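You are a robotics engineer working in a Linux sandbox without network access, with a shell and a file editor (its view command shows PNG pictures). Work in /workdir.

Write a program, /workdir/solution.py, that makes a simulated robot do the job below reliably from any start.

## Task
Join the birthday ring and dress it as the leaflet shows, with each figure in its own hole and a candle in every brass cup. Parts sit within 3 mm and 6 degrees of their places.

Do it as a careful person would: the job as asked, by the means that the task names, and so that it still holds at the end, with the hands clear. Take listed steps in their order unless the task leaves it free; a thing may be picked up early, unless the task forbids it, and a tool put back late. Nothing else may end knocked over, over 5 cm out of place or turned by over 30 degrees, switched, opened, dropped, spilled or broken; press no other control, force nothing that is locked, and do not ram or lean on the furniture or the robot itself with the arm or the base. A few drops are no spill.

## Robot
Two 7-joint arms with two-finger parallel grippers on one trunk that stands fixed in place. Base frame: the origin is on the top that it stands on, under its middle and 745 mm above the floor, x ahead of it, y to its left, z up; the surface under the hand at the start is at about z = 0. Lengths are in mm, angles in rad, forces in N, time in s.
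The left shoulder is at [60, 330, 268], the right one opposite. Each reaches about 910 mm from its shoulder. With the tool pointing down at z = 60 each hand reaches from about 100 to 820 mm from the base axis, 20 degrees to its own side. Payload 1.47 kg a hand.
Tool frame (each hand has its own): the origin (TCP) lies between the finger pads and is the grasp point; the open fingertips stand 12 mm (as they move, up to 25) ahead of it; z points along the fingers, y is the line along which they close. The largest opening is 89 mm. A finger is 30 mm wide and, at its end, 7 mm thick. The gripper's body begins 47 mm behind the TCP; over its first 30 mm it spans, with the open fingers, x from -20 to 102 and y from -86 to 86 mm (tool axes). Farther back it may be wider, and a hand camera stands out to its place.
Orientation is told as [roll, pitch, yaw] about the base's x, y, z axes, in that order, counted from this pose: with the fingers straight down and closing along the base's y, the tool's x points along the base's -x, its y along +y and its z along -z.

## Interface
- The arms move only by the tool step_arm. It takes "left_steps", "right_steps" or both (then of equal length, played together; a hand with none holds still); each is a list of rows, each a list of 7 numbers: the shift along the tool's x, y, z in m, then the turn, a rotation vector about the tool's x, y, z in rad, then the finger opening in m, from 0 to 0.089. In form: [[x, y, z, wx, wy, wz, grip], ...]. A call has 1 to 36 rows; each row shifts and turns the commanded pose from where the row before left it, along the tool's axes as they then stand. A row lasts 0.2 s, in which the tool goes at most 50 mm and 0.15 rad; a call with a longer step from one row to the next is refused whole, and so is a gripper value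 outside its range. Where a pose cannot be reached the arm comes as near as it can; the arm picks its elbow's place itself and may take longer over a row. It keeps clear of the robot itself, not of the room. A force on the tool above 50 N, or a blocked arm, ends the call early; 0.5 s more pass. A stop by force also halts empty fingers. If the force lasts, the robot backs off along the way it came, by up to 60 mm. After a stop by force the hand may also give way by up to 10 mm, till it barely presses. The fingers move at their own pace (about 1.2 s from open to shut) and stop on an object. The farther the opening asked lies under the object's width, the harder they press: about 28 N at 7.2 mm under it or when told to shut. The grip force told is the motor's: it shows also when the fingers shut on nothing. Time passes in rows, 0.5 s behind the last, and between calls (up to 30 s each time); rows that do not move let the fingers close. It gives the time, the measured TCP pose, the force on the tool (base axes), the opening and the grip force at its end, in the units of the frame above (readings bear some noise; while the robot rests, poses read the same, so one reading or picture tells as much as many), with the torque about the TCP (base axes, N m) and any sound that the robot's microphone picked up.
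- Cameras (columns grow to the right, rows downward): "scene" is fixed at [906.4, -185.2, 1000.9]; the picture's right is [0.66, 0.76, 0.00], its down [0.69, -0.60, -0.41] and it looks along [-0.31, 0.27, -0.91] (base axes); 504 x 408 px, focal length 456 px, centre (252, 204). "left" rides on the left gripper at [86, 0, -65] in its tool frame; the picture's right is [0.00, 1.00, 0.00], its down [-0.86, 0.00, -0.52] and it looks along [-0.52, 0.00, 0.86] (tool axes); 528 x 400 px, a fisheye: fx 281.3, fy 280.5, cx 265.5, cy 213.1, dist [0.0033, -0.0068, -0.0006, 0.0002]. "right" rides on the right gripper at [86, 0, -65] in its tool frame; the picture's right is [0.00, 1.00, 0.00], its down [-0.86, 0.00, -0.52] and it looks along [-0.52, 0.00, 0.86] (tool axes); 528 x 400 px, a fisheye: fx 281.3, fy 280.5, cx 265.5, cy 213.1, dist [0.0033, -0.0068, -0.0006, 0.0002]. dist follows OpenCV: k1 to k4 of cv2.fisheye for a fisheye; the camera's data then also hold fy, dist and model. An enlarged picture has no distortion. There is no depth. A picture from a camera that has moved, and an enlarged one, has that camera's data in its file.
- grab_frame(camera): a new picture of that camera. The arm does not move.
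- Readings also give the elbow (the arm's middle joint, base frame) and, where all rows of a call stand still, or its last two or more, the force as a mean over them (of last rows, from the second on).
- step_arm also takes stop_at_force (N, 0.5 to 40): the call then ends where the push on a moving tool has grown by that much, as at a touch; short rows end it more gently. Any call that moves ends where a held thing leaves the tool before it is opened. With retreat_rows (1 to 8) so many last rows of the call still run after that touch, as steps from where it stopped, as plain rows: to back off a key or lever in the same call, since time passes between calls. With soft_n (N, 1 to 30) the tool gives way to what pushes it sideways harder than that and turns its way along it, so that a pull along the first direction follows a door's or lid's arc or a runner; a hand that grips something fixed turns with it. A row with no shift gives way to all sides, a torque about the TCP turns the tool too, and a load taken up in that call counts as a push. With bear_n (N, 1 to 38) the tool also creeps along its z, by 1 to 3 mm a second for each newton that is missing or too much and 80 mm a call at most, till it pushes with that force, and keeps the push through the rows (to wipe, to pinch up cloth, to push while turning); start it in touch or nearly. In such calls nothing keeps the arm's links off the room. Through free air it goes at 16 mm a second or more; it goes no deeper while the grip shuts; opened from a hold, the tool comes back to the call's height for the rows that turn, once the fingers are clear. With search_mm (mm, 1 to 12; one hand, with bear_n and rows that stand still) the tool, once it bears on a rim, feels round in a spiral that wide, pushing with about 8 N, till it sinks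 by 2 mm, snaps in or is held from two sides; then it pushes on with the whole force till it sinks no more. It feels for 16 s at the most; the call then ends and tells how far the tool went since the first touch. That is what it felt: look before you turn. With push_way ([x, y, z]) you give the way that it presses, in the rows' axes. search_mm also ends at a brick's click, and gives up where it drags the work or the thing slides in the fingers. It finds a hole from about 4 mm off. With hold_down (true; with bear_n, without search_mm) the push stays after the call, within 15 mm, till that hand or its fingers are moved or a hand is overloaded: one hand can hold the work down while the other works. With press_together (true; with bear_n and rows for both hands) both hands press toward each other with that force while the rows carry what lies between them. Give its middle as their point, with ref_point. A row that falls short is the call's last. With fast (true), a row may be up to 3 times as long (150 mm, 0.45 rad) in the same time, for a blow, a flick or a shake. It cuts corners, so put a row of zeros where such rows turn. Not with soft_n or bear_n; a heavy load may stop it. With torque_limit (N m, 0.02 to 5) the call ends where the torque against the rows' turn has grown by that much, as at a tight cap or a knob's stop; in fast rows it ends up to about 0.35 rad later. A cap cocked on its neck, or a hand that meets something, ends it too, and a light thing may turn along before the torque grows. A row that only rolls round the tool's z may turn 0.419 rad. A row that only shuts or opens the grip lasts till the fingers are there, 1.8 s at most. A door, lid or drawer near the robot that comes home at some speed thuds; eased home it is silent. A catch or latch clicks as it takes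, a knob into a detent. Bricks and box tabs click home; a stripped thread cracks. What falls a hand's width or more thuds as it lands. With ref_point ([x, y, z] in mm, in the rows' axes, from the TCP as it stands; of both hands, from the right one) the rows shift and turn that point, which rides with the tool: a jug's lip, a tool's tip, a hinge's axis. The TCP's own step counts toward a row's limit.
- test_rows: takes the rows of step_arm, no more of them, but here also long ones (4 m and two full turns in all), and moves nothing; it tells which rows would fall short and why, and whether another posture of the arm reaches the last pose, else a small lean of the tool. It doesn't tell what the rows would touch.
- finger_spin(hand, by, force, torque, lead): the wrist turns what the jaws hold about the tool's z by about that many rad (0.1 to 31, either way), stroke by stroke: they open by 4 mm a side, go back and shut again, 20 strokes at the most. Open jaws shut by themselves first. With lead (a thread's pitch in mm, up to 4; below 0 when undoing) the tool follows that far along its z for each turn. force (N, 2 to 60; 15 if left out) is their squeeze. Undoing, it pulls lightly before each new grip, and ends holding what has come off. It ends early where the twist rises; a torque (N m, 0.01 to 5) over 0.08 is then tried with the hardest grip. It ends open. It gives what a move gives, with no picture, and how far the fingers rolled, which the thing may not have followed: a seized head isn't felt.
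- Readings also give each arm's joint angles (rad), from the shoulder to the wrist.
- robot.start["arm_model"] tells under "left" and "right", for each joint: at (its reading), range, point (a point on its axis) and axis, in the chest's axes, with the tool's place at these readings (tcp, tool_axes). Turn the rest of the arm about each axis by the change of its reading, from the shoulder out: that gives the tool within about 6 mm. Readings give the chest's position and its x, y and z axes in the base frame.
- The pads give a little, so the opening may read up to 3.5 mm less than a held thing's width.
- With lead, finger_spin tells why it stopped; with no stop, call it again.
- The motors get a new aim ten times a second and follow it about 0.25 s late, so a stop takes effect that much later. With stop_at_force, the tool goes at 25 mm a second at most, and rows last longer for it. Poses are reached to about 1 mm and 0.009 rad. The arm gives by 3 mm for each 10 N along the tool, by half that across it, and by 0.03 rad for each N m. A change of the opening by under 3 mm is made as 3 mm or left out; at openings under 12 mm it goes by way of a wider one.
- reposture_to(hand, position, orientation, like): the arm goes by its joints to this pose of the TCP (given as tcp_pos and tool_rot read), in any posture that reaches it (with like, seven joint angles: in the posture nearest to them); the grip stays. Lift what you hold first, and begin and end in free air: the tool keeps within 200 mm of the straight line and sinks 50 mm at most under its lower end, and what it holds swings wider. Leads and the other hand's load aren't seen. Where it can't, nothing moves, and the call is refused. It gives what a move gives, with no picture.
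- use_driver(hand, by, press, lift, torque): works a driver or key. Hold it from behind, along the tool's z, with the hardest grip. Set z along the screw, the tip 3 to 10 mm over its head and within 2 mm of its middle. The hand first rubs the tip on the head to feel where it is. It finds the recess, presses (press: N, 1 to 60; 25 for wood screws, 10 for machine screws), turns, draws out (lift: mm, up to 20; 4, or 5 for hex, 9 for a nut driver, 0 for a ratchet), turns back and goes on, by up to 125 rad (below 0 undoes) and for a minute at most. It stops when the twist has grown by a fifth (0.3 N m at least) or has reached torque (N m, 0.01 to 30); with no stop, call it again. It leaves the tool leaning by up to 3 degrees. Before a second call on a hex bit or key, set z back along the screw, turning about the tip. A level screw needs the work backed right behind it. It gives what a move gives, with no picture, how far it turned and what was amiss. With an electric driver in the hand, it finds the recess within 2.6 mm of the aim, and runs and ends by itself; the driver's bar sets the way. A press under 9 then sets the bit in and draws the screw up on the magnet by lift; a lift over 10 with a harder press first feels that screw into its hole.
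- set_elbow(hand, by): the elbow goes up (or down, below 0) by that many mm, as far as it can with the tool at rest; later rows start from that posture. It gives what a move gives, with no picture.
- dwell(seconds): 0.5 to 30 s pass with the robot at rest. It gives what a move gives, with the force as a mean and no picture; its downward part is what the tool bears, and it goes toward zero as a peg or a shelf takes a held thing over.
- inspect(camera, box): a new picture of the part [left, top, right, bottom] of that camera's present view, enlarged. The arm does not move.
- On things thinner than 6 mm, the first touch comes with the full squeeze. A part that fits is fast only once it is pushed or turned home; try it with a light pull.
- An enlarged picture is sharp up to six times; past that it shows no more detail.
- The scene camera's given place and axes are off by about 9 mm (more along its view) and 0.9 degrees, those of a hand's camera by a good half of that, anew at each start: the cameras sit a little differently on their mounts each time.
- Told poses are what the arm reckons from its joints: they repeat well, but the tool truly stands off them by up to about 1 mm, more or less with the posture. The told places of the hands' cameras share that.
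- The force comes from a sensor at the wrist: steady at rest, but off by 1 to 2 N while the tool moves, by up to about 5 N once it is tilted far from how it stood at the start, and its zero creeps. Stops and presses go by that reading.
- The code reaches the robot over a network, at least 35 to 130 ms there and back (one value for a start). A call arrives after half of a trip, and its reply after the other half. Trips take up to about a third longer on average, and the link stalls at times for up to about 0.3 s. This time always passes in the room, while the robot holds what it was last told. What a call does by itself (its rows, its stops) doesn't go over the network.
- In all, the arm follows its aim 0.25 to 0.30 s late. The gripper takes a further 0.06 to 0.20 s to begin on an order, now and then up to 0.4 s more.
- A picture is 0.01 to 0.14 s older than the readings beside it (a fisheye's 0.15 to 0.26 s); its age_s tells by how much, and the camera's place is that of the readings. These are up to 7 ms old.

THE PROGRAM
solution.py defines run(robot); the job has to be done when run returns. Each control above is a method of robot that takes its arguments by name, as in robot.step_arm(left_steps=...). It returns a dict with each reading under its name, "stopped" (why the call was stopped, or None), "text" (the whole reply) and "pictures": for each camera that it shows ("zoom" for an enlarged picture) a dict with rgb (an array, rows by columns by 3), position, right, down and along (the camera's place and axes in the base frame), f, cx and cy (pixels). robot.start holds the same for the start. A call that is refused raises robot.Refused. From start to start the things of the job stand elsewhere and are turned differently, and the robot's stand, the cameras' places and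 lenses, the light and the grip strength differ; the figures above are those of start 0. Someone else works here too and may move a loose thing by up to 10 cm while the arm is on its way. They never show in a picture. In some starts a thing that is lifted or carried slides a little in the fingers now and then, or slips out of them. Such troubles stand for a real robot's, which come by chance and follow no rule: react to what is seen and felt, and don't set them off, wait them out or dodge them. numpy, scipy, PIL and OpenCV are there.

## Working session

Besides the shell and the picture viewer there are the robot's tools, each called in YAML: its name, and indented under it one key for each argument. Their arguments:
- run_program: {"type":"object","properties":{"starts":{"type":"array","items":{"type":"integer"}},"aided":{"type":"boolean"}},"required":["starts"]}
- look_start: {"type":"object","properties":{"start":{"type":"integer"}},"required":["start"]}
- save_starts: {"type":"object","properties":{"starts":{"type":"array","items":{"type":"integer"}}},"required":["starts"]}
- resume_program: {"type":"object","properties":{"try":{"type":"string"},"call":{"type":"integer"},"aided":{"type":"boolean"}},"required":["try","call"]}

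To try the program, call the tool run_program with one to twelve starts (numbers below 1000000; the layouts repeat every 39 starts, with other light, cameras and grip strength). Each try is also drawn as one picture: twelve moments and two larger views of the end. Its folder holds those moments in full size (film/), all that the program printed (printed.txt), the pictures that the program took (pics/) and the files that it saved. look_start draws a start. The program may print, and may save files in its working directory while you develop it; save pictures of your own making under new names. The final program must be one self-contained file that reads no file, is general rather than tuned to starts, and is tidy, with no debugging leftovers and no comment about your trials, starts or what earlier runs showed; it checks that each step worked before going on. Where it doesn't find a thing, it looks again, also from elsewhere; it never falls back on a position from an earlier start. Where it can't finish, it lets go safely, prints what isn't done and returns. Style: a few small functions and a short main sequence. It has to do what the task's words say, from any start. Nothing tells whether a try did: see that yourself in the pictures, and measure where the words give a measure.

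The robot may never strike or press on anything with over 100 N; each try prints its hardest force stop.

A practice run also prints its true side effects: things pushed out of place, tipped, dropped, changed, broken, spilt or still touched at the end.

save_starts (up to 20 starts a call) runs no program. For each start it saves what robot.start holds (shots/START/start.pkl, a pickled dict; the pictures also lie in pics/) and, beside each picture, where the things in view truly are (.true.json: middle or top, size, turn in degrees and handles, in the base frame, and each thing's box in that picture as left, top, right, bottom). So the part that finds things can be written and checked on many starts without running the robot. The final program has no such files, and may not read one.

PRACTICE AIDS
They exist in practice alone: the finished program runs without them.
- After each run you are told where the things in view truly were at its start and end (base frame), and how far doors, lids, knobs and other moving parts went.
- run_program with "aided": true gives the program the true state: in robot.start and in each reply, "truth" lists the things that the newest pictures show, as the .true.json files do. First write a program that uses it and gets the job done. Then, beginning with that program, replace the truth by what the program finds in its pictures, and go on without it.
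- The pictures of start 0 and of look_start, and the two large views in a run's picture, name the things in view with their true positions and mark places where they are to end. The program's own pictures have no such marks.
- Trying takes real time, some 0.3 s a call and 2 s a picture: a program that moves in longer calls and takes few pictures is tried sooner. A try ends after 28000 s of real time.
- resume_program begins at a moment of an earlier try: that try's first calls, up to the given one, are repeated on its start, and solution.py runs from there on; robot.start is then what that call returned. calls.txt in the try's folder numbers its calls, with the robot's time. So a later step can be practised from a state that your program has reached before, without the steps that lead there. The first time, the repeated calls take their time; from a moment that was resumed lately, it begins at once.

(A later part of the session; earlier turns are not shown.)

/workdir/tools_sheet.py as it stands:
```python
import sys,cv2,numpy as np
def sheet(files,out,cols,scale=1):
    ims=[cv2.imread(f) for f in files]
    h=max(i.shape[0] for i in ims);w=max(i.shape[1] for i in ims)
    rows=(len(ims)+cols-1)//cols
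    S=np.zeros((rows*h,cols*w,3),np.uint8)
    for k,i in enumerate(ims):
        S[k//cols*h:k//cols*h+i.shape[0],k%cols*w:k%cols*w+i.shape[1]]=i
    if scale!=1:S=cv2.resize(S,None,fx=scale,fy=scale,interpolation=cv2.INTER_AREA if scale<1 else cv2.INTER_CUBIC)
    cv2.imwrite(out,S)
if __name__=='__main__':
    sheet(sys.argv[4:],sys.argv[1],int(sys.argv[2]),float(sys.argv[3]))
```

View /workdir/tmp/a.png

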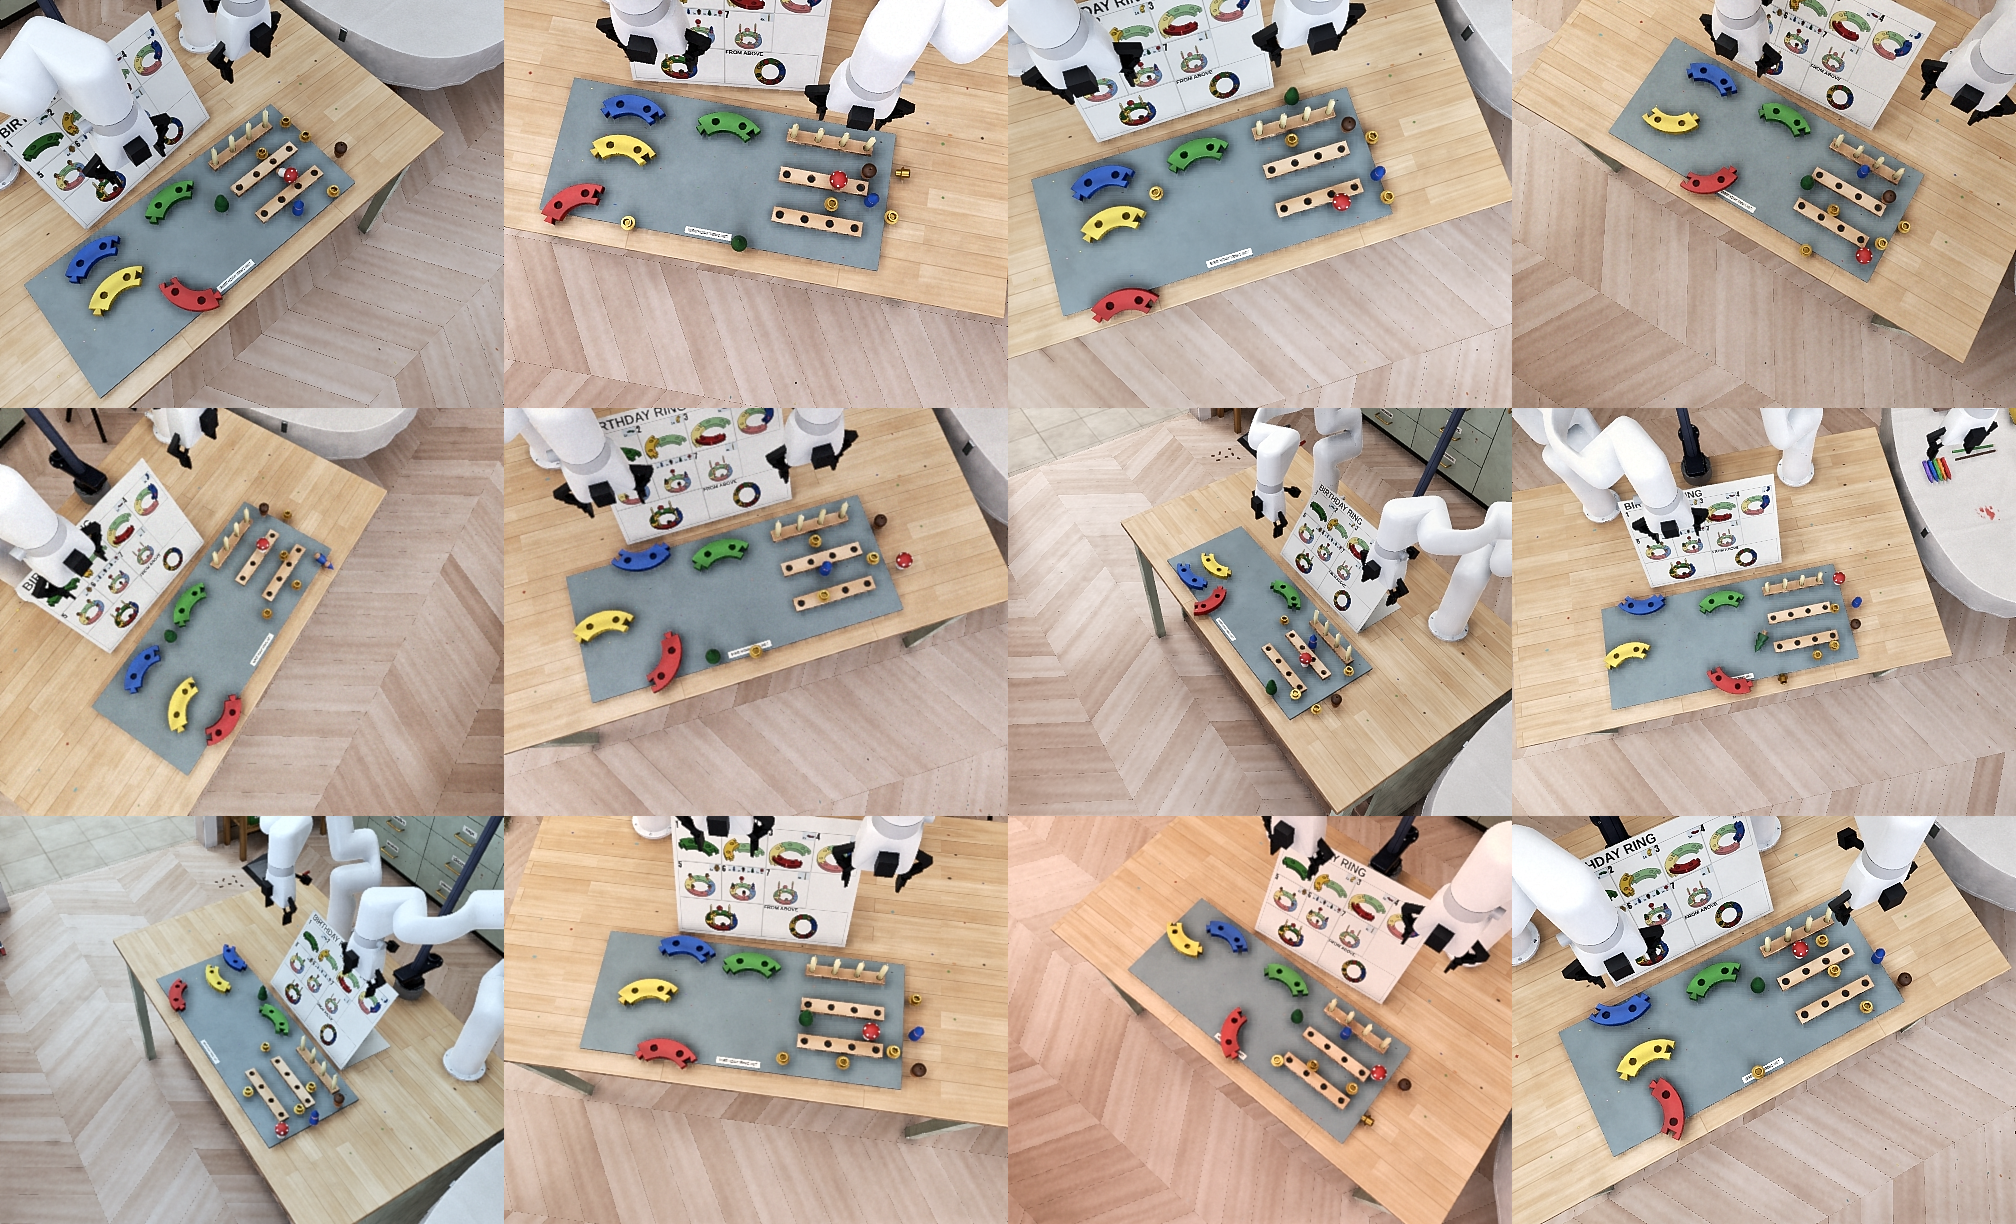

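```bash
cd /workdir; cat > truth.py <<'E'
import json
def truth(s):
    T={}
    for c in ['scene','left','right']:
        for t in json.load(open(f'/workdir/shots/{s}/pics/000_{c}.true.json'))['things']:
            T[(t['name'],tuple(t['centre']))]=t
    return [T[k] for k in sorted(T)]
E
python3 - <<'E'
from truth import truth
import pickle
for s in range(40):
    T=truth(s)
    c=[t for t in T if 'candle'==t['name'].split()[-1]]
    print('---',s,len(T),'candle0',c[0]['centre'],[ (t['centre'],t['yaw']) for t in T if 'leaflet' in t['name']],[ (t['centre'],t['yaw']) for t in T if 'green' in t['name']])
    for t in T:
        if t['tilt']>2: print('     ',t['name'],t['centre'],t['yaw'],t['tilt'],t['foot_top_z'])
E
cat > solution.py <<'E'
import numpy as np
def run(robot):
    r=robot.inspect(camera='scene',box=[120,0,340,100])
    print(r['text'])
    for cam in ['left','right']:
        r=robot.grab_frame(camera=cam)
    print(r['text'])
    print(robot.start['truth'])
    print([a for a in dir(robot) if not a.startswith('_')])
E
```

```text
--- 0 16 candle0 [420.0, 94.0, 49.0] [] [([425.0, -50.0, 19.0], 90.0)]
      turned toadstool figure [560.0, 200.0, 31.0] -143.0 58 [-4.0, 65.0]
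--- 1 16 candle0 [370.0, 144.0, 49.0] [([181.0, -41.0, 133.0], 97.0)] []
      brass candle cup [409.0, 395.0, 13.0] 38.0 63 [-11.0, 37.0]
--- 2 16 candle0 [420.0, 144.0, 49.0] [([229.0, -2.0, 133.0], 91.0)] []
      red ring quarter [693.0, -235.0, 17.0] 83.0 12 [-1.0, 34.0]
--- 3 16 candle0 [420.0, 144.0, 49.0] [] [([425.0, 0.0, 19.0], 90.0)]
      brass candle cup [571.0, 215.0, 24.0] 4.0 3 [8.0, 39.0]
--- 4 16 candle0 [470.0, -6.0, 49.0] [([287.0, -168.0, 133.0], 87.0)] []
      brass candle cup [625.0, 116.0, 24.0] 1.0 8 [8.0, 40.0]
      red ring quarter [734.0, -362.0, 18.0] -92.0 18 [-1.0, 38.0]
      turned gnome figure [733.0, 167.0, 17.0] -123.0 112 [-12.0, 46.0]
--- 5 16 candle0 [470.0, 144.0, 49.0] [([285.0, 0.0, 133.0], 90.0)] []
--- 6 16 candle0 [420.0, 94.0, 49.0] [] [([425.0, -50.0, 19.0], 90.0)]
      brass candle cup [625.0, 270.0, 24.0] 36.0 7 [7.0, 41.0]
--- 7 16 candle0 [470.0, 144.0, 49.0] [([285.0, 0.0, 133.0], 90.0)] []
      brass candle cup [570.0, 332.0, 24.0] 168.0 7 [8.0, 40.0]
      brass candle cup [744.0, 133.0, 13.0] 81.0 63 [-10.0, 36.0]
      turned fir figure [624.0, 91.0, 23.0] 46.0 100 [-5.0, 51.0]
--- 8 16 candle0 [470.0, 44.0, 49.0] [([303.0, -49.0, 133.0], 89.0)] []
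--- 9 16 candle0 [470.0, 144.0, 49.0] [([297.0, 9.0, 133.0], 91.0)] []
--- 10 16 candle0 [470.0, 144.0, 49.0] [([287.0, 22.0, 133.0], 95.0)] []
      brass candle cup [624.0, 199.0, 24.0] 41.0 7 [7.0, 41.0]
      brass candle cup [646.0, 384.0, 13.0] -38.0 63 [-11.0, 37.0]
      brass candle cup [672.0, 121.0, 24.0] 3.0 8 [7.0, 41.0]
--- 11 16 candle0 [370.0, 194.0, 49.0] [] [([375.0, 50.0, 19.0], 90.0)]
--- 12 16 candle0 [370.0, 94.0, 49.0] [] [([375.0, -50.0, 19.0], 90.0)]
--- 13 16 candle0 [370.0, 94.0, 49.0] [] [([375.0, -50.0, 19.0], 90.0)]
      turned fir figure [287.0, 53.0, 28.0] 96.0 50 [-9.0, 64.0]
--- 14 16 candle0 [470.0, 94.0, 49.0] [([285.0, -57.0, 133.0], 90.0)] []
--- 15 16 candle0 [470.0, 94.0, 49.0] [([281.0, 3.0, 133.0], 83.0)] []
      blue ring quarter [414.0, -357.0, 18.0] -80.0 12 [-1.0, 37.0]
--- 16 16 candle0 [470.0, 94.0, 49.0] [([285.0, -50.0, 133.0], 90.0)] []
--- 17 16 candle0 [470.0, 144.0, 49.0] [] [([475.0, 0.0, 19.0], 90.0)]
      brass candle cup [746.0, 237.0, 13.0] 85.0 63 [-6.0, 32.0]
      turned gnome figure [552.0, 427.0, 12.0] -5.0 94 [-7.0, 31.0]
--- 18 16 candle0 [420.0, 94.0, 49.0] [] [([425.0, -50.0, 19.0], 90.0)]
--- 19 16 candle0 [420.0, 94.0, 49.0] [([229.0, -40.0, 133.0], 91.0)] []
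      brass candle cup [535.0, 158.0, 24.0] -144.0 7 [7.0, 41.0]
      brass candle cup [711.0, -31.0, 14.0] -85.0 109 [-5.0, 32.0]
      red ring quarter [686.0, -278.0, 18.0] 70.0 12 [-2.0, 38.0]
      turned acorn figure [466.0, 352.0, 14.0] 14.0 84 [-4.0, 32.0]
--- 20 16 candle0 [470.0, -6.0, 49.0] [([278.0, -117.0, 133.0], 93.0)] []
      brass candle cup [687.0, 250.0, 14.0] 26.0 107 [-9.0, 37.0]
      brass candle cup [763.0, -145.0, 14.0] 68.0 111 [-10.0, 38.0]
      turned fir figure [587.0, 25.0, 31.0] -121.0 73 [0.0, 63.0]
      turned gnome figure [528.0, 270.0, 12.0] 163.0 94 [-4.0, 29.0]
--- 21 16 candle0 [370.0, 144.0, 49.0] [] [([375.0, 0.0, 19.0], 90.0)]
--- 22 16 candle0 [470.0, 94.0, 49.0] [] [([475.0, -50.0, 19.0], 90.0)]
      turned fir figure [618.0, 7.0, 23.0] -177.0 100 [-5.0, 51.0]
--- 23 16 candle0 [470.0, 44.0, 49.0] [([285.0, -100.0, 133.0], 90.0)] []
      brass candle cup [622.0, 132.0, 24.0] -24.0 6 [8.0, 40.0]
      brass candle cup [674.0, 227.0, 24.0] -77.0 7 [7.0, 41.0]
--- 24 16 candle0 [420.0, -6.0, 49.0] [] [([425.0, -150.0, 19.0], 90.0)]
      brass candle cup [536.0, 39.0, 24.0] 132.0 7 [7.0, 41.0]
--- 25 16 candle0 [420.0, 44.0, 49.0] [([228.0, -41.0, 133.0], 84.0)] []
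      brass candle cup [532.0, 229.0, 24.0] 153.0 7 [8.0, 40.0]
      brass candle cup [597.0, 302.0, 14.0] -13.0 107 [-9.0, 37.0]
--- 26 16 candle0 [369.0, 147.0, 49.0] [([185.0, -36.0, 133.0], 85.0)] []
      birthday candle [369.0, 147.0, 49.0] 91.0 4 [9.0, 89.0]
      turned gnome figure [395.0, 159.0, 29.0] -1.0 70 [5.0, 54.0]
--- 27 16 candle0 [470.0, 194.0, 49.0] [([290.0, 54.0, 133.0], 88.0)] []
      turned fir figure [360.0, 334.0, 14.0] 73.0 100 [-14.0, 42.0]
      turned gnome figure [562.0, 414.0, 34.0] 141.0 59 [0.0, 67.0]
--- 28 16 candle0 [470.0, 44.0, 49.0] [([285.0, -100.0, 133.0], 90.0)] []
      brass candle cup [675.0, 209.0, 24.0] -85.0 7 [8.0, 40.0]
--- 29 16 candle0 [420.0, -6.0, 49.0] [([233.0, -95.0, 133.0], 89.0)] []
      blue ring quarter [368.0, -451.0, 19.0] -33.0 8 [-1.0, 39.0]
      brass candle cup [696.0, -170.0, 13.0] -121.0 63 [-11.0, 37.0]
--- 30 16 candle0 [420.0, 44.0, 49.0] [([238.0, -162.0, 133.0], 89.0)] []
--- 31 16 candle0 [370.0, 144.0, 49.0] [] []
--- 32 16 candle0 [420.0, 94.0, 49.0] [([230.0, -32.0, 133.0], 90.0)] []
      turned fir figure [333.0, -202.0, 26.0] 110.0 56 [-12.0, 65.0]
--- 33 16 candle0 [470.0, 144.0, 49.0] [] [([475.0, 0.0, 19.0], 90.0)]
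      turned fir figure [351.0, 358.0, 14.0] -87.0 100 [-14.0, 42.0]
--- 34 16 candle0 [370.0, 94.0, 49.0] [([194.0, 39.0, 133.0], 90.0)] []
      blue ring quarter [318.0, -333.0, 19.0] -30.0 8 [-1.0, 39.0]
--- 35 16 candle0 [420.0, 94.0, 49.0] [([240.0, -36.0, 133.0], 86.0)] []
      turned gnome figure [573.0, 199.0, 29.0] -57.0 70 [1.0, 58.0]
--- 36 16 candle0 [420.0, 44.0, 49.0] [] [([425.0, -100.0, 19.0], 90.0)]
--- 37 16 candle0 [420.0, 94.0, 49.0] [] [([425.0, -50.0, 19.0], 90.0)]
      brass candle cup [434.0, 334.0, 13.0] -52.0 63 [-10.0, 36.0]
--- 38 16 candle0 [370.0, 144.0, 49.0] [([191.0, 42.0, 133.0], 91.0)] []
      brass candle cup [524.0, 254.0, 24.0] 154.0 7 [7.0, 41.0]
      red ring quarter [634.0, -108.0, 18.0] -109.0 15 [-5.0, 41.0]
      turned gnome figure [473.0, 430.0, 12.0] 88.0 94 [-3.0, 27.0]
--- 39 16 candle0 [420.0, 94.0, 49.0] [] [([425.0, -50.0, 19.0], 90.0)]
      turned toadstool figure [560.0, 200.0, 31.0] -143.0 58 [-4.0, 65.0]
```

run_program:
  starts: [9]
  aided: true

```text
start 9: the program ran to its end; ended at 0 s after 3 calls; force stops 0; side effects: none; picture: runs/004_start9/film.png
truly, at the start (base frame, mm): yellow ring quarter middle [577.0, -235.0, 19.0], turned 102.0 degrees; red ring quarter middle [718.0, -162.0, 19.0], turned 85.0 degrees; blue ring quarter middle [451.0, -163.0, 19.0], turned 84.0 degrees; brass candle cup middle [697.0, 100.0, 23.0], turned -40.0 degrees; brass candle cup middle [690.0, 234.0, 23.0], turned -57.0 degrees; brass candle cup middle [514.0, 394.0, 14.0], turned -162.0 degrees; brass candle cup middle [650.0, 345.0, 23.0], turned -162.0 degrees; birthday candle middle [470.0, 144.0, 49.0], turned 90.0 degrees; birthday candle middle [470.0, 198.0, 49.0],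 turned 90.0 degrees; birthday candle middle [470.0, 252.0, 49.0], turned 90.0 degrees; birthday candle middle [470.0, 306.0, 49.0], turned 90.0 degrees; turned toadstool figure middle [617.0, 287.0, 38.0], turned -7.0 degrees; turned fir figure middle [598.0, 142.0, 44.0], turned -158.0 degrees; turned acorn figure middle [688.0, 398.0, 30.0], turned 144.0 degrees; turned gnome figure middle [602.0, 394.0, 36.0], turned 38.0 degrees; birthday ring leaflet middle [297.0, 9.0, 133.0], turned 91.0 degrees
truly, at the end (base frame, mm): yellow ring quarter middle [577.0, -235.0, 19.0], turned 102.0 degrees; red ring quarter middle [718.0, -162.0, 19.0], turned 85.0 degrees; blue ring quarter middle [451.0, -163.0, 19.0], turned 84.0 degrees; brass candle cup middle [697.0, 100.0, 23.0], turned -40.0 degrees; brass candle cup middle [690.0, 234.0, 23.0], turned -57.0 degrees; brass candle cup middle [514.0, 394.0, 14.0], turned -162.0 degrees; brass candle cup middle [650.0, 345.0, 23.0], turned -162.0 degrees; birthday candle middle [470.0, 144.0, 49.0], turned 90.0 degrees; birthday candle middle [470.0, 198.0, 49.0], turned 90.0 degrees; birthday candle middle [470.0, 252.0, 49.0], turned 90.0 degrees; birthday candle middle [470.0, 306.0, 49.0], turned 90.0 degrees; turned toadstool figure middle [617.0, 287.0, 38.0], turned -7.0 degrees; turned fir figure middle [598.0, 142.0, 44.0], turned -158.0 degrees; turned acorn figure middle [688.0, 398.0, 30.0], turned 144.0 degrees; turned gnome figure middle [602.0, 394.0, 36.0], turned 38.0 degrees; birthday ring leaflet middle [297.0, 9.0, 133.0], turned 91.0 degrees
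2.29 times; it has an f, cx and cy of its own
taken
[{'name': 'yellow ring quarter', 'centre': [577.0, -235.0, 19.0], 'size': [142.0, 59.0, 20.0], 'yaw': 102.0, 'tilt': 0, 'foot_top_z': [9.0, 29.0]}, {'name': 'red ring quarter', 'centre': [718.0, -162.0, 19.0], 'size': [142.0, 59.0, 20.0], 'yaw': 85.0, 'tilt': 0, 'foot_top_z': [9.0, 29.0]}, {'name': 'blue ring quarter', 'centre': [451.0, -163.0, 19.0], 'size': [142.0, 59.0, 20.0], 'yaw': 84.0, 'tilt': 0, 'foot_top_z': [9.0, 29.0]}, {'name': 'brass candle cup', 'centre': [697.0, 100.0, 23.0], 'size': [29.0, 29.0, 28.0], 'yaw': -40.0, 'tilt': 0, 'foot_top_z': [9.0, 38.0]}, {'name': 'brass candle cup', 'centre': [690.0, 234.0, 23.0], 'size': [29.0, 29.0, 28.0], 'yaw': -57.0, 'tilt': 0, 'foot_top_z': [9.0, 38.0]}, {'name': 'brass candle cup', 'centre': [514.0, 394.0, 14.0], 'size': [29.0, 29.0, 28.0], 'yaw': -162.0, 'tilt': 0, 'foot_top_z': [0.0, 29.0]}, {'name': 'brass candle cup', 'centre': [650.0, 345.0, 23.0], 'size': [29.0, 29.0, 28.0], 'yaw': -162.0, 'tilt': 0, 'foot_top_z': [9.0, 38.0]}, {'name': 'birthday candle', 'centre': [470.0, 144.0, 49.0], 'size': [12.0, 12.0, 79.0], 'yaw': 90.0, 'tilt': 0, 'foot_top_z': [9.0, 88.0]}, {'name': 'birthday candle', 'centre': [470.0, 198.0, 49.0], 'size': [12.0, 12.0, 79.0], 'yaw': 90.0, 'tilt': 0, 'foot_top_z': [9.0, 88.0]}, {'name': 'birthday candle', 'centre': [470.0, 252.0, 49.0], 'size': [12.0, 12.0, 79.0], 'yaw': 90.0, 'tilt': 0, 'foot_top_z': [9.0, 88.0]}, {'name': 'birthday candle', 'centre': [470.0, 306.0, 49.0], 'size': [12.0, 12.0, 79.0], 'yaw': 90.0, 'tilt': 0, 'foot_top_z': [9.0, 88.0]}, {'name': 'turned toadstool figure', 'centre': [617.0, 287.0, 38.0], 'size': [37.0, 37.0, 58.0], 'yaw': -7.0, 'tilt': 0, 'foot_top_z': [9.0, 67.0]}, {'name': 'turned fir figure', 'centre':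 [598.0, 142.0, 44.0], 'size': [33.0, 33.0, 70.0], 'yaw': -158.0, 'tilt': 0, 'foot_top_z': [9.0, 79.0]}, {'name': 'turned acorn figure', 'centre': [688.0, 398.0, 30.0], 'size': [30.0, 30.0, 59.0], 'yaw': 144.0, 'tilt': 0, 'foot_top_z': [0.0, 59.0]}, {'name': 'turned gnome figure', 'centre': [602.0, 394.0, 36.0], 'size': [25.0, 25.0, 72.0], 'yaw': 38.0, 'tilt': 0, 'foot_top_z': [0.0, 72.0]}, {'name': 'birthday ring leaflet', 'centre': [297.0, 9.0, 133.0], 'size': [420.0, 193.0, 265.0], 'yaw': 91.0, 'tilt': 0, 'foot_top_z': [0.0, 265.0]}]
['Refused', 'start']
```

```bash
cd /workdir; ls -R runs/004_start9; cat runs/004_start9/calls.txt; cat runs/004_start9/pics/*zoom*.json
```

```text
runs/004_start9:
calls.txt
film
film.png
pics
printed.txt
solution.py

runs/004_start9/film:
00_0s.png
01_0s.png
02_0s.png
03_0s.png
04_0s.png
05_0s.png
06_0s.png
07_0s.png
08_0s.png
09_0s.png
10_0s.png
11_0s.png

runs/004_start9/pics:
000_left.json
000_left.png
000_right.json
000_right.png
000_scene.json
000_scene.png
001_zoom.json
001_zoom.png
002_left.json
002_left.png
003_right.json
003_right.png
1 0.1 s inspect
2 0.1 s grab_frame
3 0.2 s grab_frame
{"position": [936.6, 82.6, 1007.2], "right": [-0.1213, 0.9926, 0.0], "down": [0.9362, 0.1144, -0.3322], "along": [-0.3298, -0.0403, -0.9432], "f": 1024.0, "cx": 302.4, "cy": 467.3, "age_s": 0.102}
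```

View /workdir/runs/004_start9/film.png

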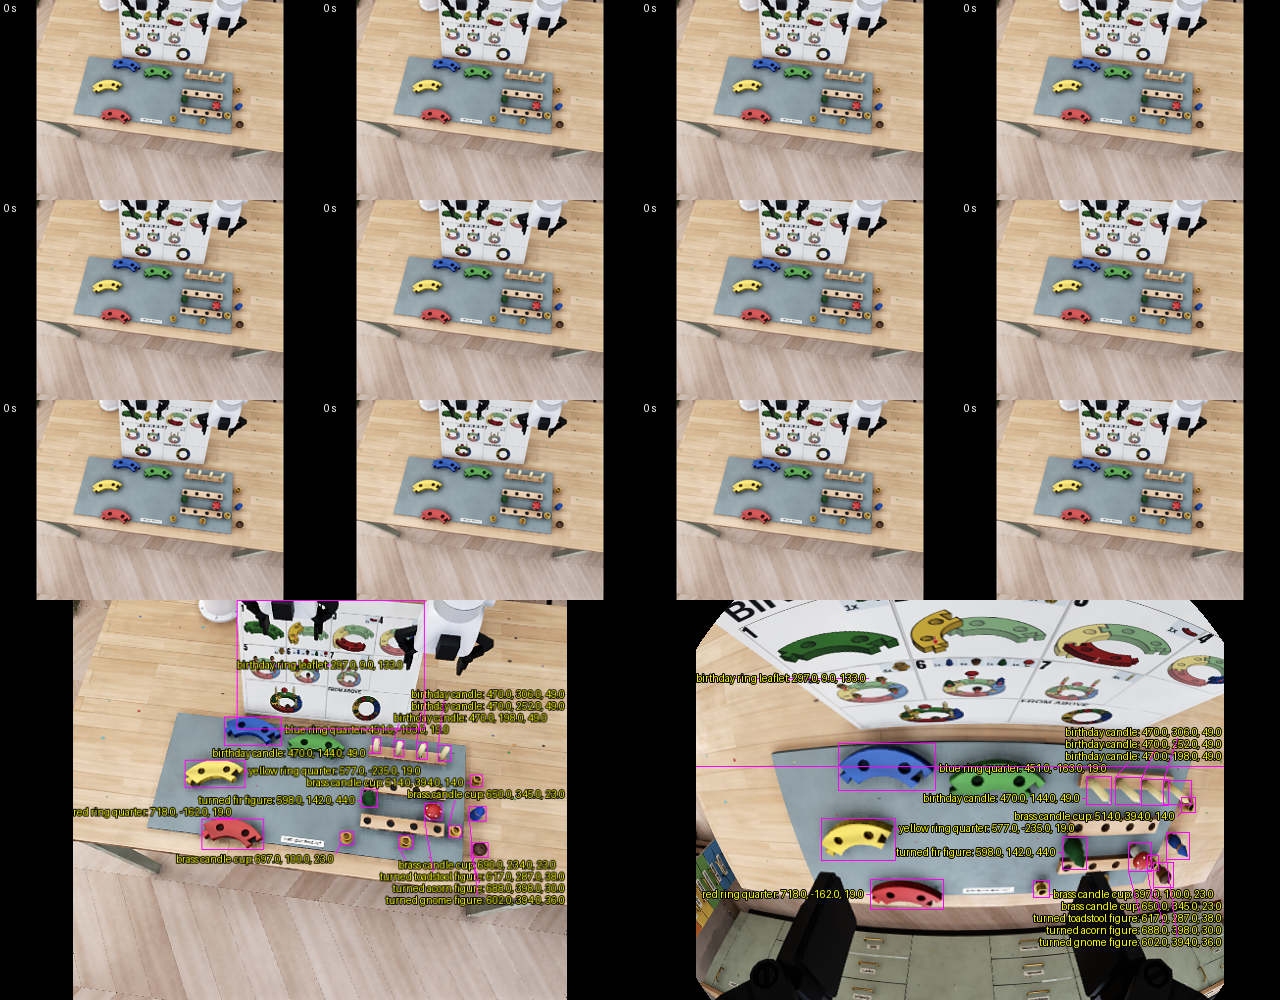

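```bash
cd /workdir; cat > lib0.py <<'E'
import numpy as np, cv2
from scipy.spatial.transform import Rotation as Rot
R0=np.diag([-1.,1.,-1.])
def rpy2R(rpy): return Rot.from_euler('xyz',rpy).as_matrix()@R0
def R2rpy(R): return Rot.from_matrix(R@R0.T).as_euler('xyz')
class Arm:
    def __init__(s,robot):
        s.robot=robot; s.r=robot.start; s.grip={'left':.089,'right':.089}
    def pose(s,h): return np.array(s.r[h+'_tcp_pos']),rpy2R(s.r[h+'_tool_rot'])
    def rows(s,h,way,grip=None,step=45,turn=.14):
        p,R=s.pose(h); rows=[]
        g=s.grip[h] if grip is None else grip
        for (q,Q) in way:
            q=np.array(q,float); Q=R if Q is None else Q
            w=Rot.from_matrix(R.T@Q).as_rotvec()
            n=int(max(1,np.ceil(np.linalg.norm(q-p)/step),np.ceil(np.linalg.norm(w)/turn)))
            d=(q-p)/n
            for i in range(n):
                rows.append([*(R.T@d/1000),*(w/n),g]); R=R@Rot.from_rotvec(w/n).as_matrix()
            p=q
        s.grip[h]=g
        return [[float(x) for x in r] for r in rows]
    def go(s,h,way,grip=None,step=45,turn=.14,**kw):
        rows=s.rows(h,way,grip,step,turn)
        for i in range(0,len(rows),36):
            s.r=s.robot.step_arm(**{h+'_steps':rows[i:i+36]},**kw)
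            if s.r['stopped']: break
        return s.r
E
cat > body.py <<'E'
def run(robot):
    A=Arm(robot)
    for h,sg in (('left',1),('right',-1)):
        p,R=A.pose(h)
        r=A.go(h,[(p*[1,1,0]+[0,0,360],None),([400,sg*520,360],None)])
        print(r['text'], list(r['pictures']))
    c=robot.start['pictures']['scene']
    g=[t for t in robot.start['truth'] if 'candle' in t['name'] and 'cup' not in t['name']]
    g=min(g,key=lambda t:t['centre'][1])['centre']
    P=np.array([[g[0]-dx,g[1]-144+dy,z] for dx,z in((80,0),(260,265)) for dy in(-260,260)])-c['position']
    u=c['f']*(P@c['right'])/(P@c['along'])+c['cx'];v=c['f']*(P@c['down'])/(P@c['along'])+c['cy']
    box=[int(max(0,u.min())),int(max(0,v.min())),int(min(504,u.max())),int(min(408,v.max()))]
    r=robot.inspect(camera='scene',box=box);print(r['text'],r['pictures']['zoom']['rgb'].shape)
    P=np.array([[g[0]-dx,g[1]-144+dy,z] for dx,z in((80,0),(160,110)) for dy in(-220,220)])-c['position']
    u=c['f']*(P@c['right'])/(P@c['along'])+c['cx'];v=c['f']*(P@c['down'])/(P@c['along'])+c['cy']
    box=[int(max(0,u.min())),int(max(0,v.min())),int(min(504,u.max())),int(min(408,v.max()))]
    r=robot.inspect(camera='scene',box=box);print(r['text'],r['pictures']['zoom']['rgb'].shape)
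E
cat lib0.py body.py > solution.py
```

```text
(no output)
```

run_program:
  starts: [5,7,9,14]
  aided: true

```text
start 5: the program ran to its end; ended at 7 s after 4 calls; force stops 0; side effects: none; picture: runs/005_start5/film.png
truly, at the start (base frame, mm): yellow ring quarter middle [567.0, -303.0, 19.0], turned 88.0 degrees; red ring quarter middle [694.0, -189.0, 19.0], turned -37.0 degrees; blue ring quarter middle [432.0, -185.0, 19.0], turned -97.0 degrees; brass candle cup middle [728.0, 11.0, 23.0], turned 172.0 degrees; brass candle cup middle [650.0, 198.0, 25.0], turned 90.0 degrees; brass candle cup middle [514.0, 224.0, 23.0], turned -67.0 degrees; brass candle cup middle [596.0, 340.0, 23.0], turned 52.0 degrees; birthday candle middle [470.0, 144.0, 49.0], turned 90.0 degrees; birthday candle middle [470.0, 198.0, 49.0], turned 90.0 degrees; birthday candle middle [470.0, 252.0, 49.0], turned 90.0 degrees; birthday candle middle [470.0, 306.0, 49.0], turned 90.0 degrees; turned toadstool figure middle [627.0, 401.0, 29.0], turned 171.0 degrees; turned fir figure middle [711.0, -84.0, 44.0], turned 87.0 degrees; turned acorn figure middle [515.0, 386.0, 30.0], turned -147.0 degrees; turned gnome figure middle [591.0, 222.0, 45.0], turned -166.0 degrees; birthday ring leaflet middle [285.0, 0.0, 133.0], turned 90.0 degrees
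truly, at the end (base frame, mm): yellow ring quarter middle [567.0, -303.0, 19.0], turned 88.0 degrees; red ring quarter middle [694.0, -189.0, 19.0], turned -37.0 degrees; blue ring quarter middle [432.0, -185.0, 19.0], turned -97.0 degrees; brass candle cup middle [728.0, 11.0, 23.0], turned 172.0 degrees; brass candle cup middle [650.0, 198.0, 25.0], turned 90.0 degrees; brass candle cup middle [514.0, 224.0, 23.0], turned -67.0 degrees; brass candle cup middle [596.0, 340.0, 23.0], turned 52.0 degrees; birthday candle middle [470.0, 144.0, 49.0], turned 90.0 degrees; birthday candle middle [470.0, 198.0, 49.0], turned 90.0 degrees; birthday candle middle [470.0, 252.0, 49.0], turned 90.0 degrees; birthday candle middle [470.0, 306.0, 49.0], turned 90.0 degrees; turned toadstool figure middle [627.0, 401.0, 29.0], turned 171.0 degrees; turned fir figure middle [711.0, -84.0, 44.0], turned 87.0 degrees; turned acorn figure middle [515.0, 386.0, 30.0], turned -147.0 degrees; turned gnome figure middle [591.0, 222.0, 45.0], turned -166.0 degrees
time: 3.6
left_tcp_pos: [400.9, 519.2, 360.6]
left_tool_rot: [0.002, -0.002, 0.0]
left_force: [0.2, -0.2, -0.5]
left_ft_torque: [0.02, 0.03, 0.0]
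left_finger_gap: 88.8
left_gripper_force: 0.1
left_joint angles: [1.131, -0.942, -0.953, 1.895, -0.752, 1.829, -2.939]
left_elbow: [5.1, 545.9, 464.8]
right_tcp_pos: [431.9, -167.6, 285.5]
right_tool_rot: [-0.002, -0.002, -0.002]
right_force: [-0.2, -0.2, 0.1]
right_ft_torque: [0.02, -0.03, 0.01]
right_finger_gap: 88.8
right_gripper_force: 0.1
right_joint angles: [1.499, -0.443, -0.916, 2.117, -0.36, 1.321, -2.414]
right_elbow: [95.1, -429.0, 545.8]
left joints allow a turn about the tool's z of: [0.524, -6.283]
chest position: [-0.1, 0.0, 268.1]
chest axes: [[1.0, 0.0, 0.0], [0.0, 1.0, 0.0], [0.0, 0.0, 1.0]] []
time: 6.3
left_tcp_pos: [400.9, 519.2, 360.6]
left_tool_rot: [0.002, -0.002, 0.0]
left_force: [0.2, -0.1, -0.4]
left_ft_torque: [0.01, 0.03, 0.0]
left_finger_gap: 88.8
left_gripper_force: 0.1
left_joint angles: [1.129, -0.942, -0.955, 1.895, -0.752, 1.829, -2.939]
left_elbow: [5.1, 545.9, 464.8]
right_tcp_pos: [399.5, -520.7, 359.6]
right_tool_rot: [0.002, -0.002, -0.002]
right_force: [0.0, -0.2, -0.1]
right_ft_torque: [0.03, 0.0, 0.0]
right_finger_gap: 88.8
right_gripper_force: 0.0
right_joint angles: [1.114, -0.934, -0.956, 1.901, -0.744, 1.819, -2.948]
right_elbow: [3.1, -543.9, 466.8]
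right joints allow a turn about the tool's z of: [6.283, -0.524]
chest position: [-0.1, 0.0, 268.1]
chest axes: [[1.0, -0.0001, 0.0], [0.0001, 1.0, 0.0], [0.0, 0.0, 1.0]] []
1.92 times; it has an f, cx and cy of its own (408, 504, 3)
2.60 times; it has an f, cx and cy of its own (408, 504, 3)

start 7: the program ran to its end; ended at 6 s after 4 calls; force stops 0; side effects: none; picture: runs/005_start7/film.png
truly, at the start (base frame, mm): yellow ring quarter middle [579.0, -303.0, 19.0], turned 97.0 degrees; red ring quarter middle [721.0, -24.0, 19.0], turned -125.0 degrees; blue ring quarter middle [436.0, -242.0, 19.0], turned -99.0 degrees; brass candle cup middle [744.0, 133.0, 13.0], turned 81.0 degrees; brass candle cup middle [699.0, 247.0, 23.0], turned 71.0 degrees; brass candle cup middle [681.0, 303.0, 23.0], turned 100.0 degrees; brass candle cup middle [570.0, 332.0, 24.0], turned 168.0 degrees; birthday candle middle [470.0, 144.0, 49.0], turned 90.0 degrees; birthday candle middle [470.0, 198.0, 49.0], turned 90.0 degrees; birthday candle middle [470.0, 252.0, 49.0], turned 90.0 degrees; birthday candle middle [470.0, 306.0, 49.0], turned 90.0 degrees; turned toadstool figure middle [486.0, 364.0, 38.0], turned -27.0 degrees; turned fir figure middle [624.0, 91.0, 23.0], turned 46.0 degrees; turned acorn figure middle [633.0, 378.0, 30.0], turned 58.0 degrees; turned gnome figure middle [566.0, 403.0, 36.0], turned -76.0 degrees; birthday ring leaflet middle [285.0, 0.0, 133.0], turned 90.0 degrees
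truly, at the end (base frame, mm): yellow ring quarter middle [579.0, -303.0, 19.0], turned 97.0 degrees; red ring quarter middle [721.0, -24.0, 19.0], turned -125.0 degrees; blue ring quarter middle [436.0, -242.0, 19.0], turned -99.0 degrees; brass candle cup middle [744.0, 133.0, 13.0], turned 81.0 degrees; brass candle cup middle [699.0, 247.0, 23.0], turned 71.0 degrees; brass candle cup middle [681.0, 303.0, 23.0], turned 100.0 degrees; brass candle cup middle [570.0, 332.0, 24.0], turned 168.0 degrees; birthday candle middle [470.0, 144.0, 49.0], turned 90.0 degrees; birthday candle middle [470.0, 198.0, 49.0], turned 90.0 degrees; birthday candle middle [470.0, 252.0, 49.0], turned 90.0 degrees; birthday candle middle [470.0, 306.0, 49.0], turned 90.0 degrees; turned toadstool figure middle [486.0, 364.0, 38.0], turned -27.0 degrees; turned fir figure middle [624.0, 91.0, 23.0], turned 46.0 degrees; turned acorn figure middle [633.0, 378.0, 30.0], turned 58.0 degrees; turned gnome figure middle [566.0, 403.0, 36.0], turned -76.0 degrees
time: 2.5
left_tcp_pos: [399.2, 520.8, 360.6]
left_tool_rot: [0.0, -0.002, 0.0]
left_force: [-0.1, -0.1, 0.0]
left_ft_torque: [0.01, -0.02, 0.0]
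left_finger_gap: 88.7
left_gripper_force: 0.1
left_joint angles: [-0.461, -0.297, -0.044, 1.965, -0.012, 1.473, 2.641]
left_elbow: [27.0, 316.0, 564.1]
right_tcp_pos: [386.9, -62.1, 334.3]
right_tool_rot: [0.0, 0.0, 0.0]
right_force: [-0.1, -0.3, 0.1]
right_ft_torque: [0.05, -0.02, 0.0]
right_finger_gap: 88.7
right_gripper_force: 0.0
right_joint angles: [0.658, -0.192, 0.026, 1.941, 0.005, 1.391, -2.459]
right_elbow: [56.0, -332.0, 566.0]
left joints allow a turn about the tool's z of: [6.283, -0.524]
chest position: [0.2, 0.2, 268.0]
chest axes: [[1.0, 0.0, 0.0], [0.0, 1.0, 0.0], [0.0, 0.0, 1.0]] []
time: 5.7
left_tcp_pos: [399.4, 520.7, 360.6]
left_tool_rot: [0.0, 0.0, 0.0]
left_force: [-0.1, 0.1, 0.1]
left_ft_torque: [-0.01, -0.01, 0.0]
left_finger_gap: 88.7
left_gripper_force: 0.0
left_joint angles: [-0.461, -0.297, -0.044, 1.965, -0.012, 1.473, 2.641]
left_elbow: [27.0, 316.0, 564.1]
right_tcp_pos: [400.3, -520.0, 359.8]
right_tool_rot: [0.002, 0.0, 0.0]
right_force: [-0.3, 0.0, -0.2]
right_ft_torque: [0.0, -0.05, 0.0]
right_finger_gap: 88.7
right_gripper_force: 0.0
right_joint angles: [0.976, -0.784, -0.963, 1.916, -0.623, 1.71, -3.061]
right_elbow: [-8.2, -508.0, 497.0]
right joints allow a turn about the tool's z of: [6.283, -0.524]
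chest position: [0.2, 0.1, 268.0]
chest axes: [[1.0, 0.0, 0.0], [0.0, 1.0, 0.0], [0.0, 0.0, 1.0]] []
2.53 times; it has an f, cx and cy of its own (408, 504, 3)
3.36 times; it has an f, cx and cy of its own (408, 504, 3)

start 9: the program ran to its end; ended at 7 s after 4 calls; force stops 0; side effects: none; picture: runs/005_start9/film.png
truly, at the start (base frame, mm): yellow ring quarter middle [577.0, -235.0, 19.0], turned 102.0 degrees; red ring quarter middle [718.0, -162.0, 19.0], turned 85.0 degrees; blue ring quarter middle [451.0, -163.0, 19.0], turned 84.0 degrees; brass candle cup middle [697.0, 100.0, 23.0], turned -40.0 degrees; brass candle cup middle [690.0, 234.0, 23.0], turned -57.0 degrees; brass candle cup middle [514.0, 394.0, 14.0], turned -162.0 degrees; brass candle cup middle [650.0, 345.0, 23.0], turned -162.0 degrees; birthday candle middle [470.0, 144.0, 49.0], turned 90.0 degrees; birthday candle middle [470.0, 198.0, 49.0], turned 90.0 degrees; birthday candle middle [470.0, 252.0, 49.0], turned 90.0 degrees; birthday candle middle [470.0, 306.0, 49.0], turned 90.0 degrees; turned toadstool figure middle [617.0, 287.0, 38.0], turned -7.0 degrees; turned fir figure middle [598.0, 142.0, 44.0], turned -158.0 degrees; turned acorn figure middle [688.0, 398.0, 30.0], turned 144.0 degrees; turned gnome figure middle [602.0, 394.0, 36.0], turned 38.0 degrees; birthday ring leaflet middle [297.0, 9.0, 133.0], turned 91.0 degrees
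truly, at the end (base frame, mm): yellow ring quarter middle [577.0, -235.0, 19.0], turned 102.0 degrees; red ring quarter middle [718.0, -162.0, 19.0], turned 85.0 degrees; blue ring quarter middle [451.0, -163.0, 19.0], turned 84.0 degrees; brass candle cup middle [697.0, 100.0, 23.0], turned -40.0 degrees; brass candle cup middle [690.0, 234.0, 23.0], turned -57.0 degrees; brass candle cup middle [514.0, 394.0, 14.0], turned -162.0 degrees; brass candle cup middle [650.0, 345.0, 23.0], turned -162.0 degrees; birthday candle middle [470.0, 144.0, 49.0], turned 90.0 degrees; birthday candle middle [470.0, 198.0, 49.0], turned 90.0 degrees; birthday candle middle [470.0, 252.0, 49.0], turned 90.0 degrees; birthday candle middle [470.0, 306.0, 49.0], turned 90.0 degrees; turned toadstool figure middle [617.0, 287.0, 38.0], turned -7.0 degrees; turned fir figure middle [598.0, 142.0, 44.0], turned -158.0 degrees; turned acorn figure middle [688.0, 398.0, 30.0], turned 144.0 degrees; turned gnome figure middle [602.0, 394.0, 36.0], turned 38.0 degrees
time: 3.2
left_tcp_pos: [400.5, 518.8, 360.3]
left_tool_rot: [0.0, 0.0, 0.0]
left_force: [0.0, 0.0, 0.1]
left_ft_torque: [0.01, -0.01, -0.01]
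left_finger_gap: 88.8
left_gripper_force: 0.1
left_joint angles: [1.173, -0.99, -0.944, 1.89, -0.787, 1.868, -2.902]
left_elbow: [10.9, 557.1, 454.9]
right_tcp_pos: [388.0, -54.0, 332.2]
right_tool_rot: [0.0, 0.0, 0.0]
right_force: [0.1, 0.2, 0.0]
right_ft_torque: [-0.03, 0.01, 0.0]
right_finger_gap: 88.8
right_gripper_force: 0.0
right_joint angles: [0.621, -0.173, 0.07, 1.927, 0.012, 1.386, -2.452]
right_elbow: [59.0, -325.9, 565.8]
left joints allow a turn about the tool's z of: [0.524, -6.283]
chest position: [0.0, 0.0, 268.0]
chest axes: [[1.0, 0.0, 0.0], [0.0, 1.0, 0.0], [0.0, 0.0, 1.0]] []
time: 7.0
left_tcp_pos: [400.5, 518.8, 360.3]
left_tool_rot: [0.0, -0.002, 0.0]
left_force: [-0.1, 0.1, 0.0]
left_ft_torque: [-0.01, -0.01, 0.0]
left_finger_gap: 88.8
left_gripper_force: 0.0
left_joint angles: [1.173, -0.99, -0.944, 1.89, -0.787, 1.868, -2.902]
left_elbow: [10.9, 557.1, 454.9]
right_tcp_pos: [399.7, -519.8, 360.9]
right_tool_rot: [0.0, 0.0, 0.0]
right_force: [-0.1, -0.1, -0.1]
right_ft_torque: [0.02, -0.01, 0.0]
right_finger_gap: 88.8
right_gripper_force: 0.0
right_joint angles: [0.976, -0.784, -0.96, 1.915, -0.623, 1.714, -3.06]
right_elbow: [-8.9, -507.8, 496.9]
right joints allow a turn about the tool's z of: [6.283, -0.524]
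chest position: [0.0, 0.0, 268.0]
chest axes: [[1.0, 0.0, 0.0], [0.0, 1.0, 0.0], [0.0, 0.0, 1.0]] []
2.06 times; it has an f, cx and cy of its own (408, 504, 3)
2.72 times; it has an f, cx and cy of its own (408, 504, 3)

start 14: the program ran to its end; ended at 4 s after 4 calls; force stops 0; side effects: none; picture: runs/005_start14/film.png
truly, at the start (base frame, mm): yellow ring quarter middle [575.0, -366.0, 19.0], turned -36.0 degrees; red ring quarter middle [706.0, -274.0, 19.0], turned -89.0 degrees; blue ring quarter middle [447.0, -300.0, 19.0], turned -96.0 degrees; brass candle cup middle [614.0, 21.0, 23.0], turned 150.0 degrees; brass candle cup middle [650.0, 148.0, 25.0], turned 90.0 degrees; brass candle cup middle [535.0, 292.0, 23.0], turned 94.0 degrees; brass candle cup middle [485.0, 308.0, 23.0], turned 121.0 degrees; birthday candle middle [470.0, 94.0, 49.0], turned 90.0 degrees; birthday candle middle [470.0, 148.0, 49.0], turned 90.0 degrees; birthday candle middle [470.0, 202.0, 49.0], turned 90.0 degrees; birthday candle middle [470.0, 256.0, 49.0], turned 90.0 degrees; turned toadstool figure middle [669.0, 317.0, 38.0], turned 141.0 degrees; turned fir figure middle [718.0, -120.0, 44.0], turned -152.0 degrees; turned acorn figure middle [604.0, 308.0, 39.0], turned -150.0 degrees; turned gnome figure middle [607.0, 169.0, 45.0], turned -168.0 degrees; birthday ring leaflet middle [285.0, -57.0, 133.0], turned 90.0 degrees
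truly, at the end (base frame, mm): yellow ring quarter middle [575.0, -366.0, 19.0], turned -36.0 degrees; red ring quarter middle [706.0, -274.0, 19.0], turned -89.0 degrees; blue ring quarter middle [447.0, -300.0, 19.0], turned -96.0 degrees; brass candle cup middle [614.0, 21.0, 23.0], turned 150.0 degrees; brass candle cup middle [650.0, 148.0, 25.0], turned 90.0 degrees; brass candle cup middle [535.0, 292.0, 23.0], turned 94.0 degrees; brass candle cup middle [485.0, 308.0, 23.0], turned 121.0 degrees; birthday candle middle [470.0, 94.0, 49.0], turned 90.0 degrees; birthday candle middle [470.0, 148.0, 49.0], turned 90.0 degrees; birthday candle middle [470.0, 202.0, 49.0], turned 90.0 degrees; birthday candle middle [470.0, 256.0, 49.0], turned 90.0 degrees; turned toadstool figure middle [669.0, 317.0, 38.0], turned 141.0 degrees; turned fir figure middle [718.0, -120.0, 44.0], turned -152.0 degrees; turned acorn figure middle [604.0, 308.0, 39.0], turned -150.0 degrees; turned gnome figure middle [607.0, 169.0, 45.0], turned -168.0 degrees
time: 1.4
left_tcp_pos: [399.9, 519.6, 359.5]
left_tool_rot: [0.002, 0.002, 0.002]
left_force: [0.0, 0.3, 0.0]
left_ft_torque: [-0.04, 0.0, -0.01]
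left_finger_gap: 88.9
left_gripper_force: 0.0
left_joint angles: [-0.473, -0.297, -0.028, 1.967, -0.01, 1.471, 2.644]
left_elbow: [28.2, 315.0, 563.9]
right_tcp_pos: [412.5, -209.7, 317.3]
right_tool_rot: [0.0, 0.0, 0.0]
right_force: [0.1, -0.2, 0.1]
right_ft_torque: [0.03, 0.01, 0.0]
right_finger_gap: 88.9
right_gripper_force: 0.0
right_joint angles: [1.091, -0.461, -0.611, 2.136, -0.264, 1.398, -2.564]
right_elbow: [44.0, -425.1, 549.9]
left joints allow a turn about the tool's z of: [6.283, -0.524]
chest position: [-0.2, -0.1, 267.9]
chest axes: [[1.0, 0.0, 0.0], [0.0, 1.0, 0.0], [0.0, 0.0, 1.0]] []
time: 4.4
left_tcp_pos: [399.7, 520.0, 359.5]
left_tool_rot: [0.0, 0.0, 0.0]
left_force: [-0.2, 0.0, 0.1]
left_ft_torque: [0.0, -0.02, 0.0]
left_finger_gap: 88.9
left_gripper_force: 0.1
left_joint angles: [-0.473, -0.297, -0.03, 1.967, -0.009, 1.471, 2.641]
left_elbow: [28.2, 315.0, 563.9]
right_tcp_pos: [400.1, -518.9, 361.3]
right_tool_rot: [0.0, 0.0, 0.0]
right_force: [-0.3, 0.2, 0.2]
right_ft_torque: [-0.02, -0.05, 0.0]
right_finger_gap: 88.9
right_gripper_force: 0.1
right_joint angles: [1.119, -0.932, -0.953, 1.897, -0.742, 1.822, -2.946]
right_elbow: [4.2, -543.9, 467.1]
right joints allow a turn about the tool's z of: [6.283, -0.524]
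chest position: [-0.2, -0.1, 267.9]
chest axes: [[1.0, 0.0, 0.0], [0.0, 1.0, 0.0], [0.0, 0.0, 1.0]] []
2.39 times; it has an f, cx and cy of its own (408, 504, 3)
3.17 times; it has an f, cx and cy of its own (408, 504, 3)
```

```bash
cd /workdir; python3 tools_sheet.py tmp/a.png 4 1 runs/005_start{5,7,9,14}/pics/003_zoom.png runs/005_start{5,7,9,14}/pics/004_zoom.png || ls runs/005_start5/pics
```

```text
000_left.json
000_left.png
000_right.json
000_right.png
000_scene.json
000_scene.png
004_zoom.json
004_zoom.png
005_zoom.json
005_zoom.png[ WARN:0@0.012] global loadsave.cpp:275 findDecoder imread_('runs/005_start5/pics/003_zoom.png'): can't open/read file: check file path/integrity
[ WARN:0@0.012] global loadsave.cpp:275 findDecoder imread_('runs/005_start7/pics/003_zoom.png'): can't open/read file: check file path/integrity
[ WARN:0@0.012] global loadsave.cpp:275 findDecoder imread_('runs/005_start9/pics/003_zoom.png'): can't open/read file: check file path/integrity
Traceback (most recent call last):
  File "/workdir/tools_sheet.py", line 12, in <module>
    sheet(sys.argv[4:],sys.argv[1],int(sys.argv[2]),float(sys.argv[3]))
    ~~~~~^^^^^^^^^^^^^^^^^^^^^^^^^^^^^^^^^^^^^^^^^^^^^^^^^^^^^^^^^^^^^^
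  File "/workdir/tools_sheet.py", line 4, in sheet
    h=max(i.shape[0] for i in ims);w=max(i.shape[1] for i in ims)
  File "/workdir/tools_sheet.py", line 4, in <genexpr>
    h=max(i.shape[0] for i in ims);w=max(i.shape[1] for i in ims)
          ^^^^^^^
AttributeError: 'NoneType' object has no attribute 'shape'
```

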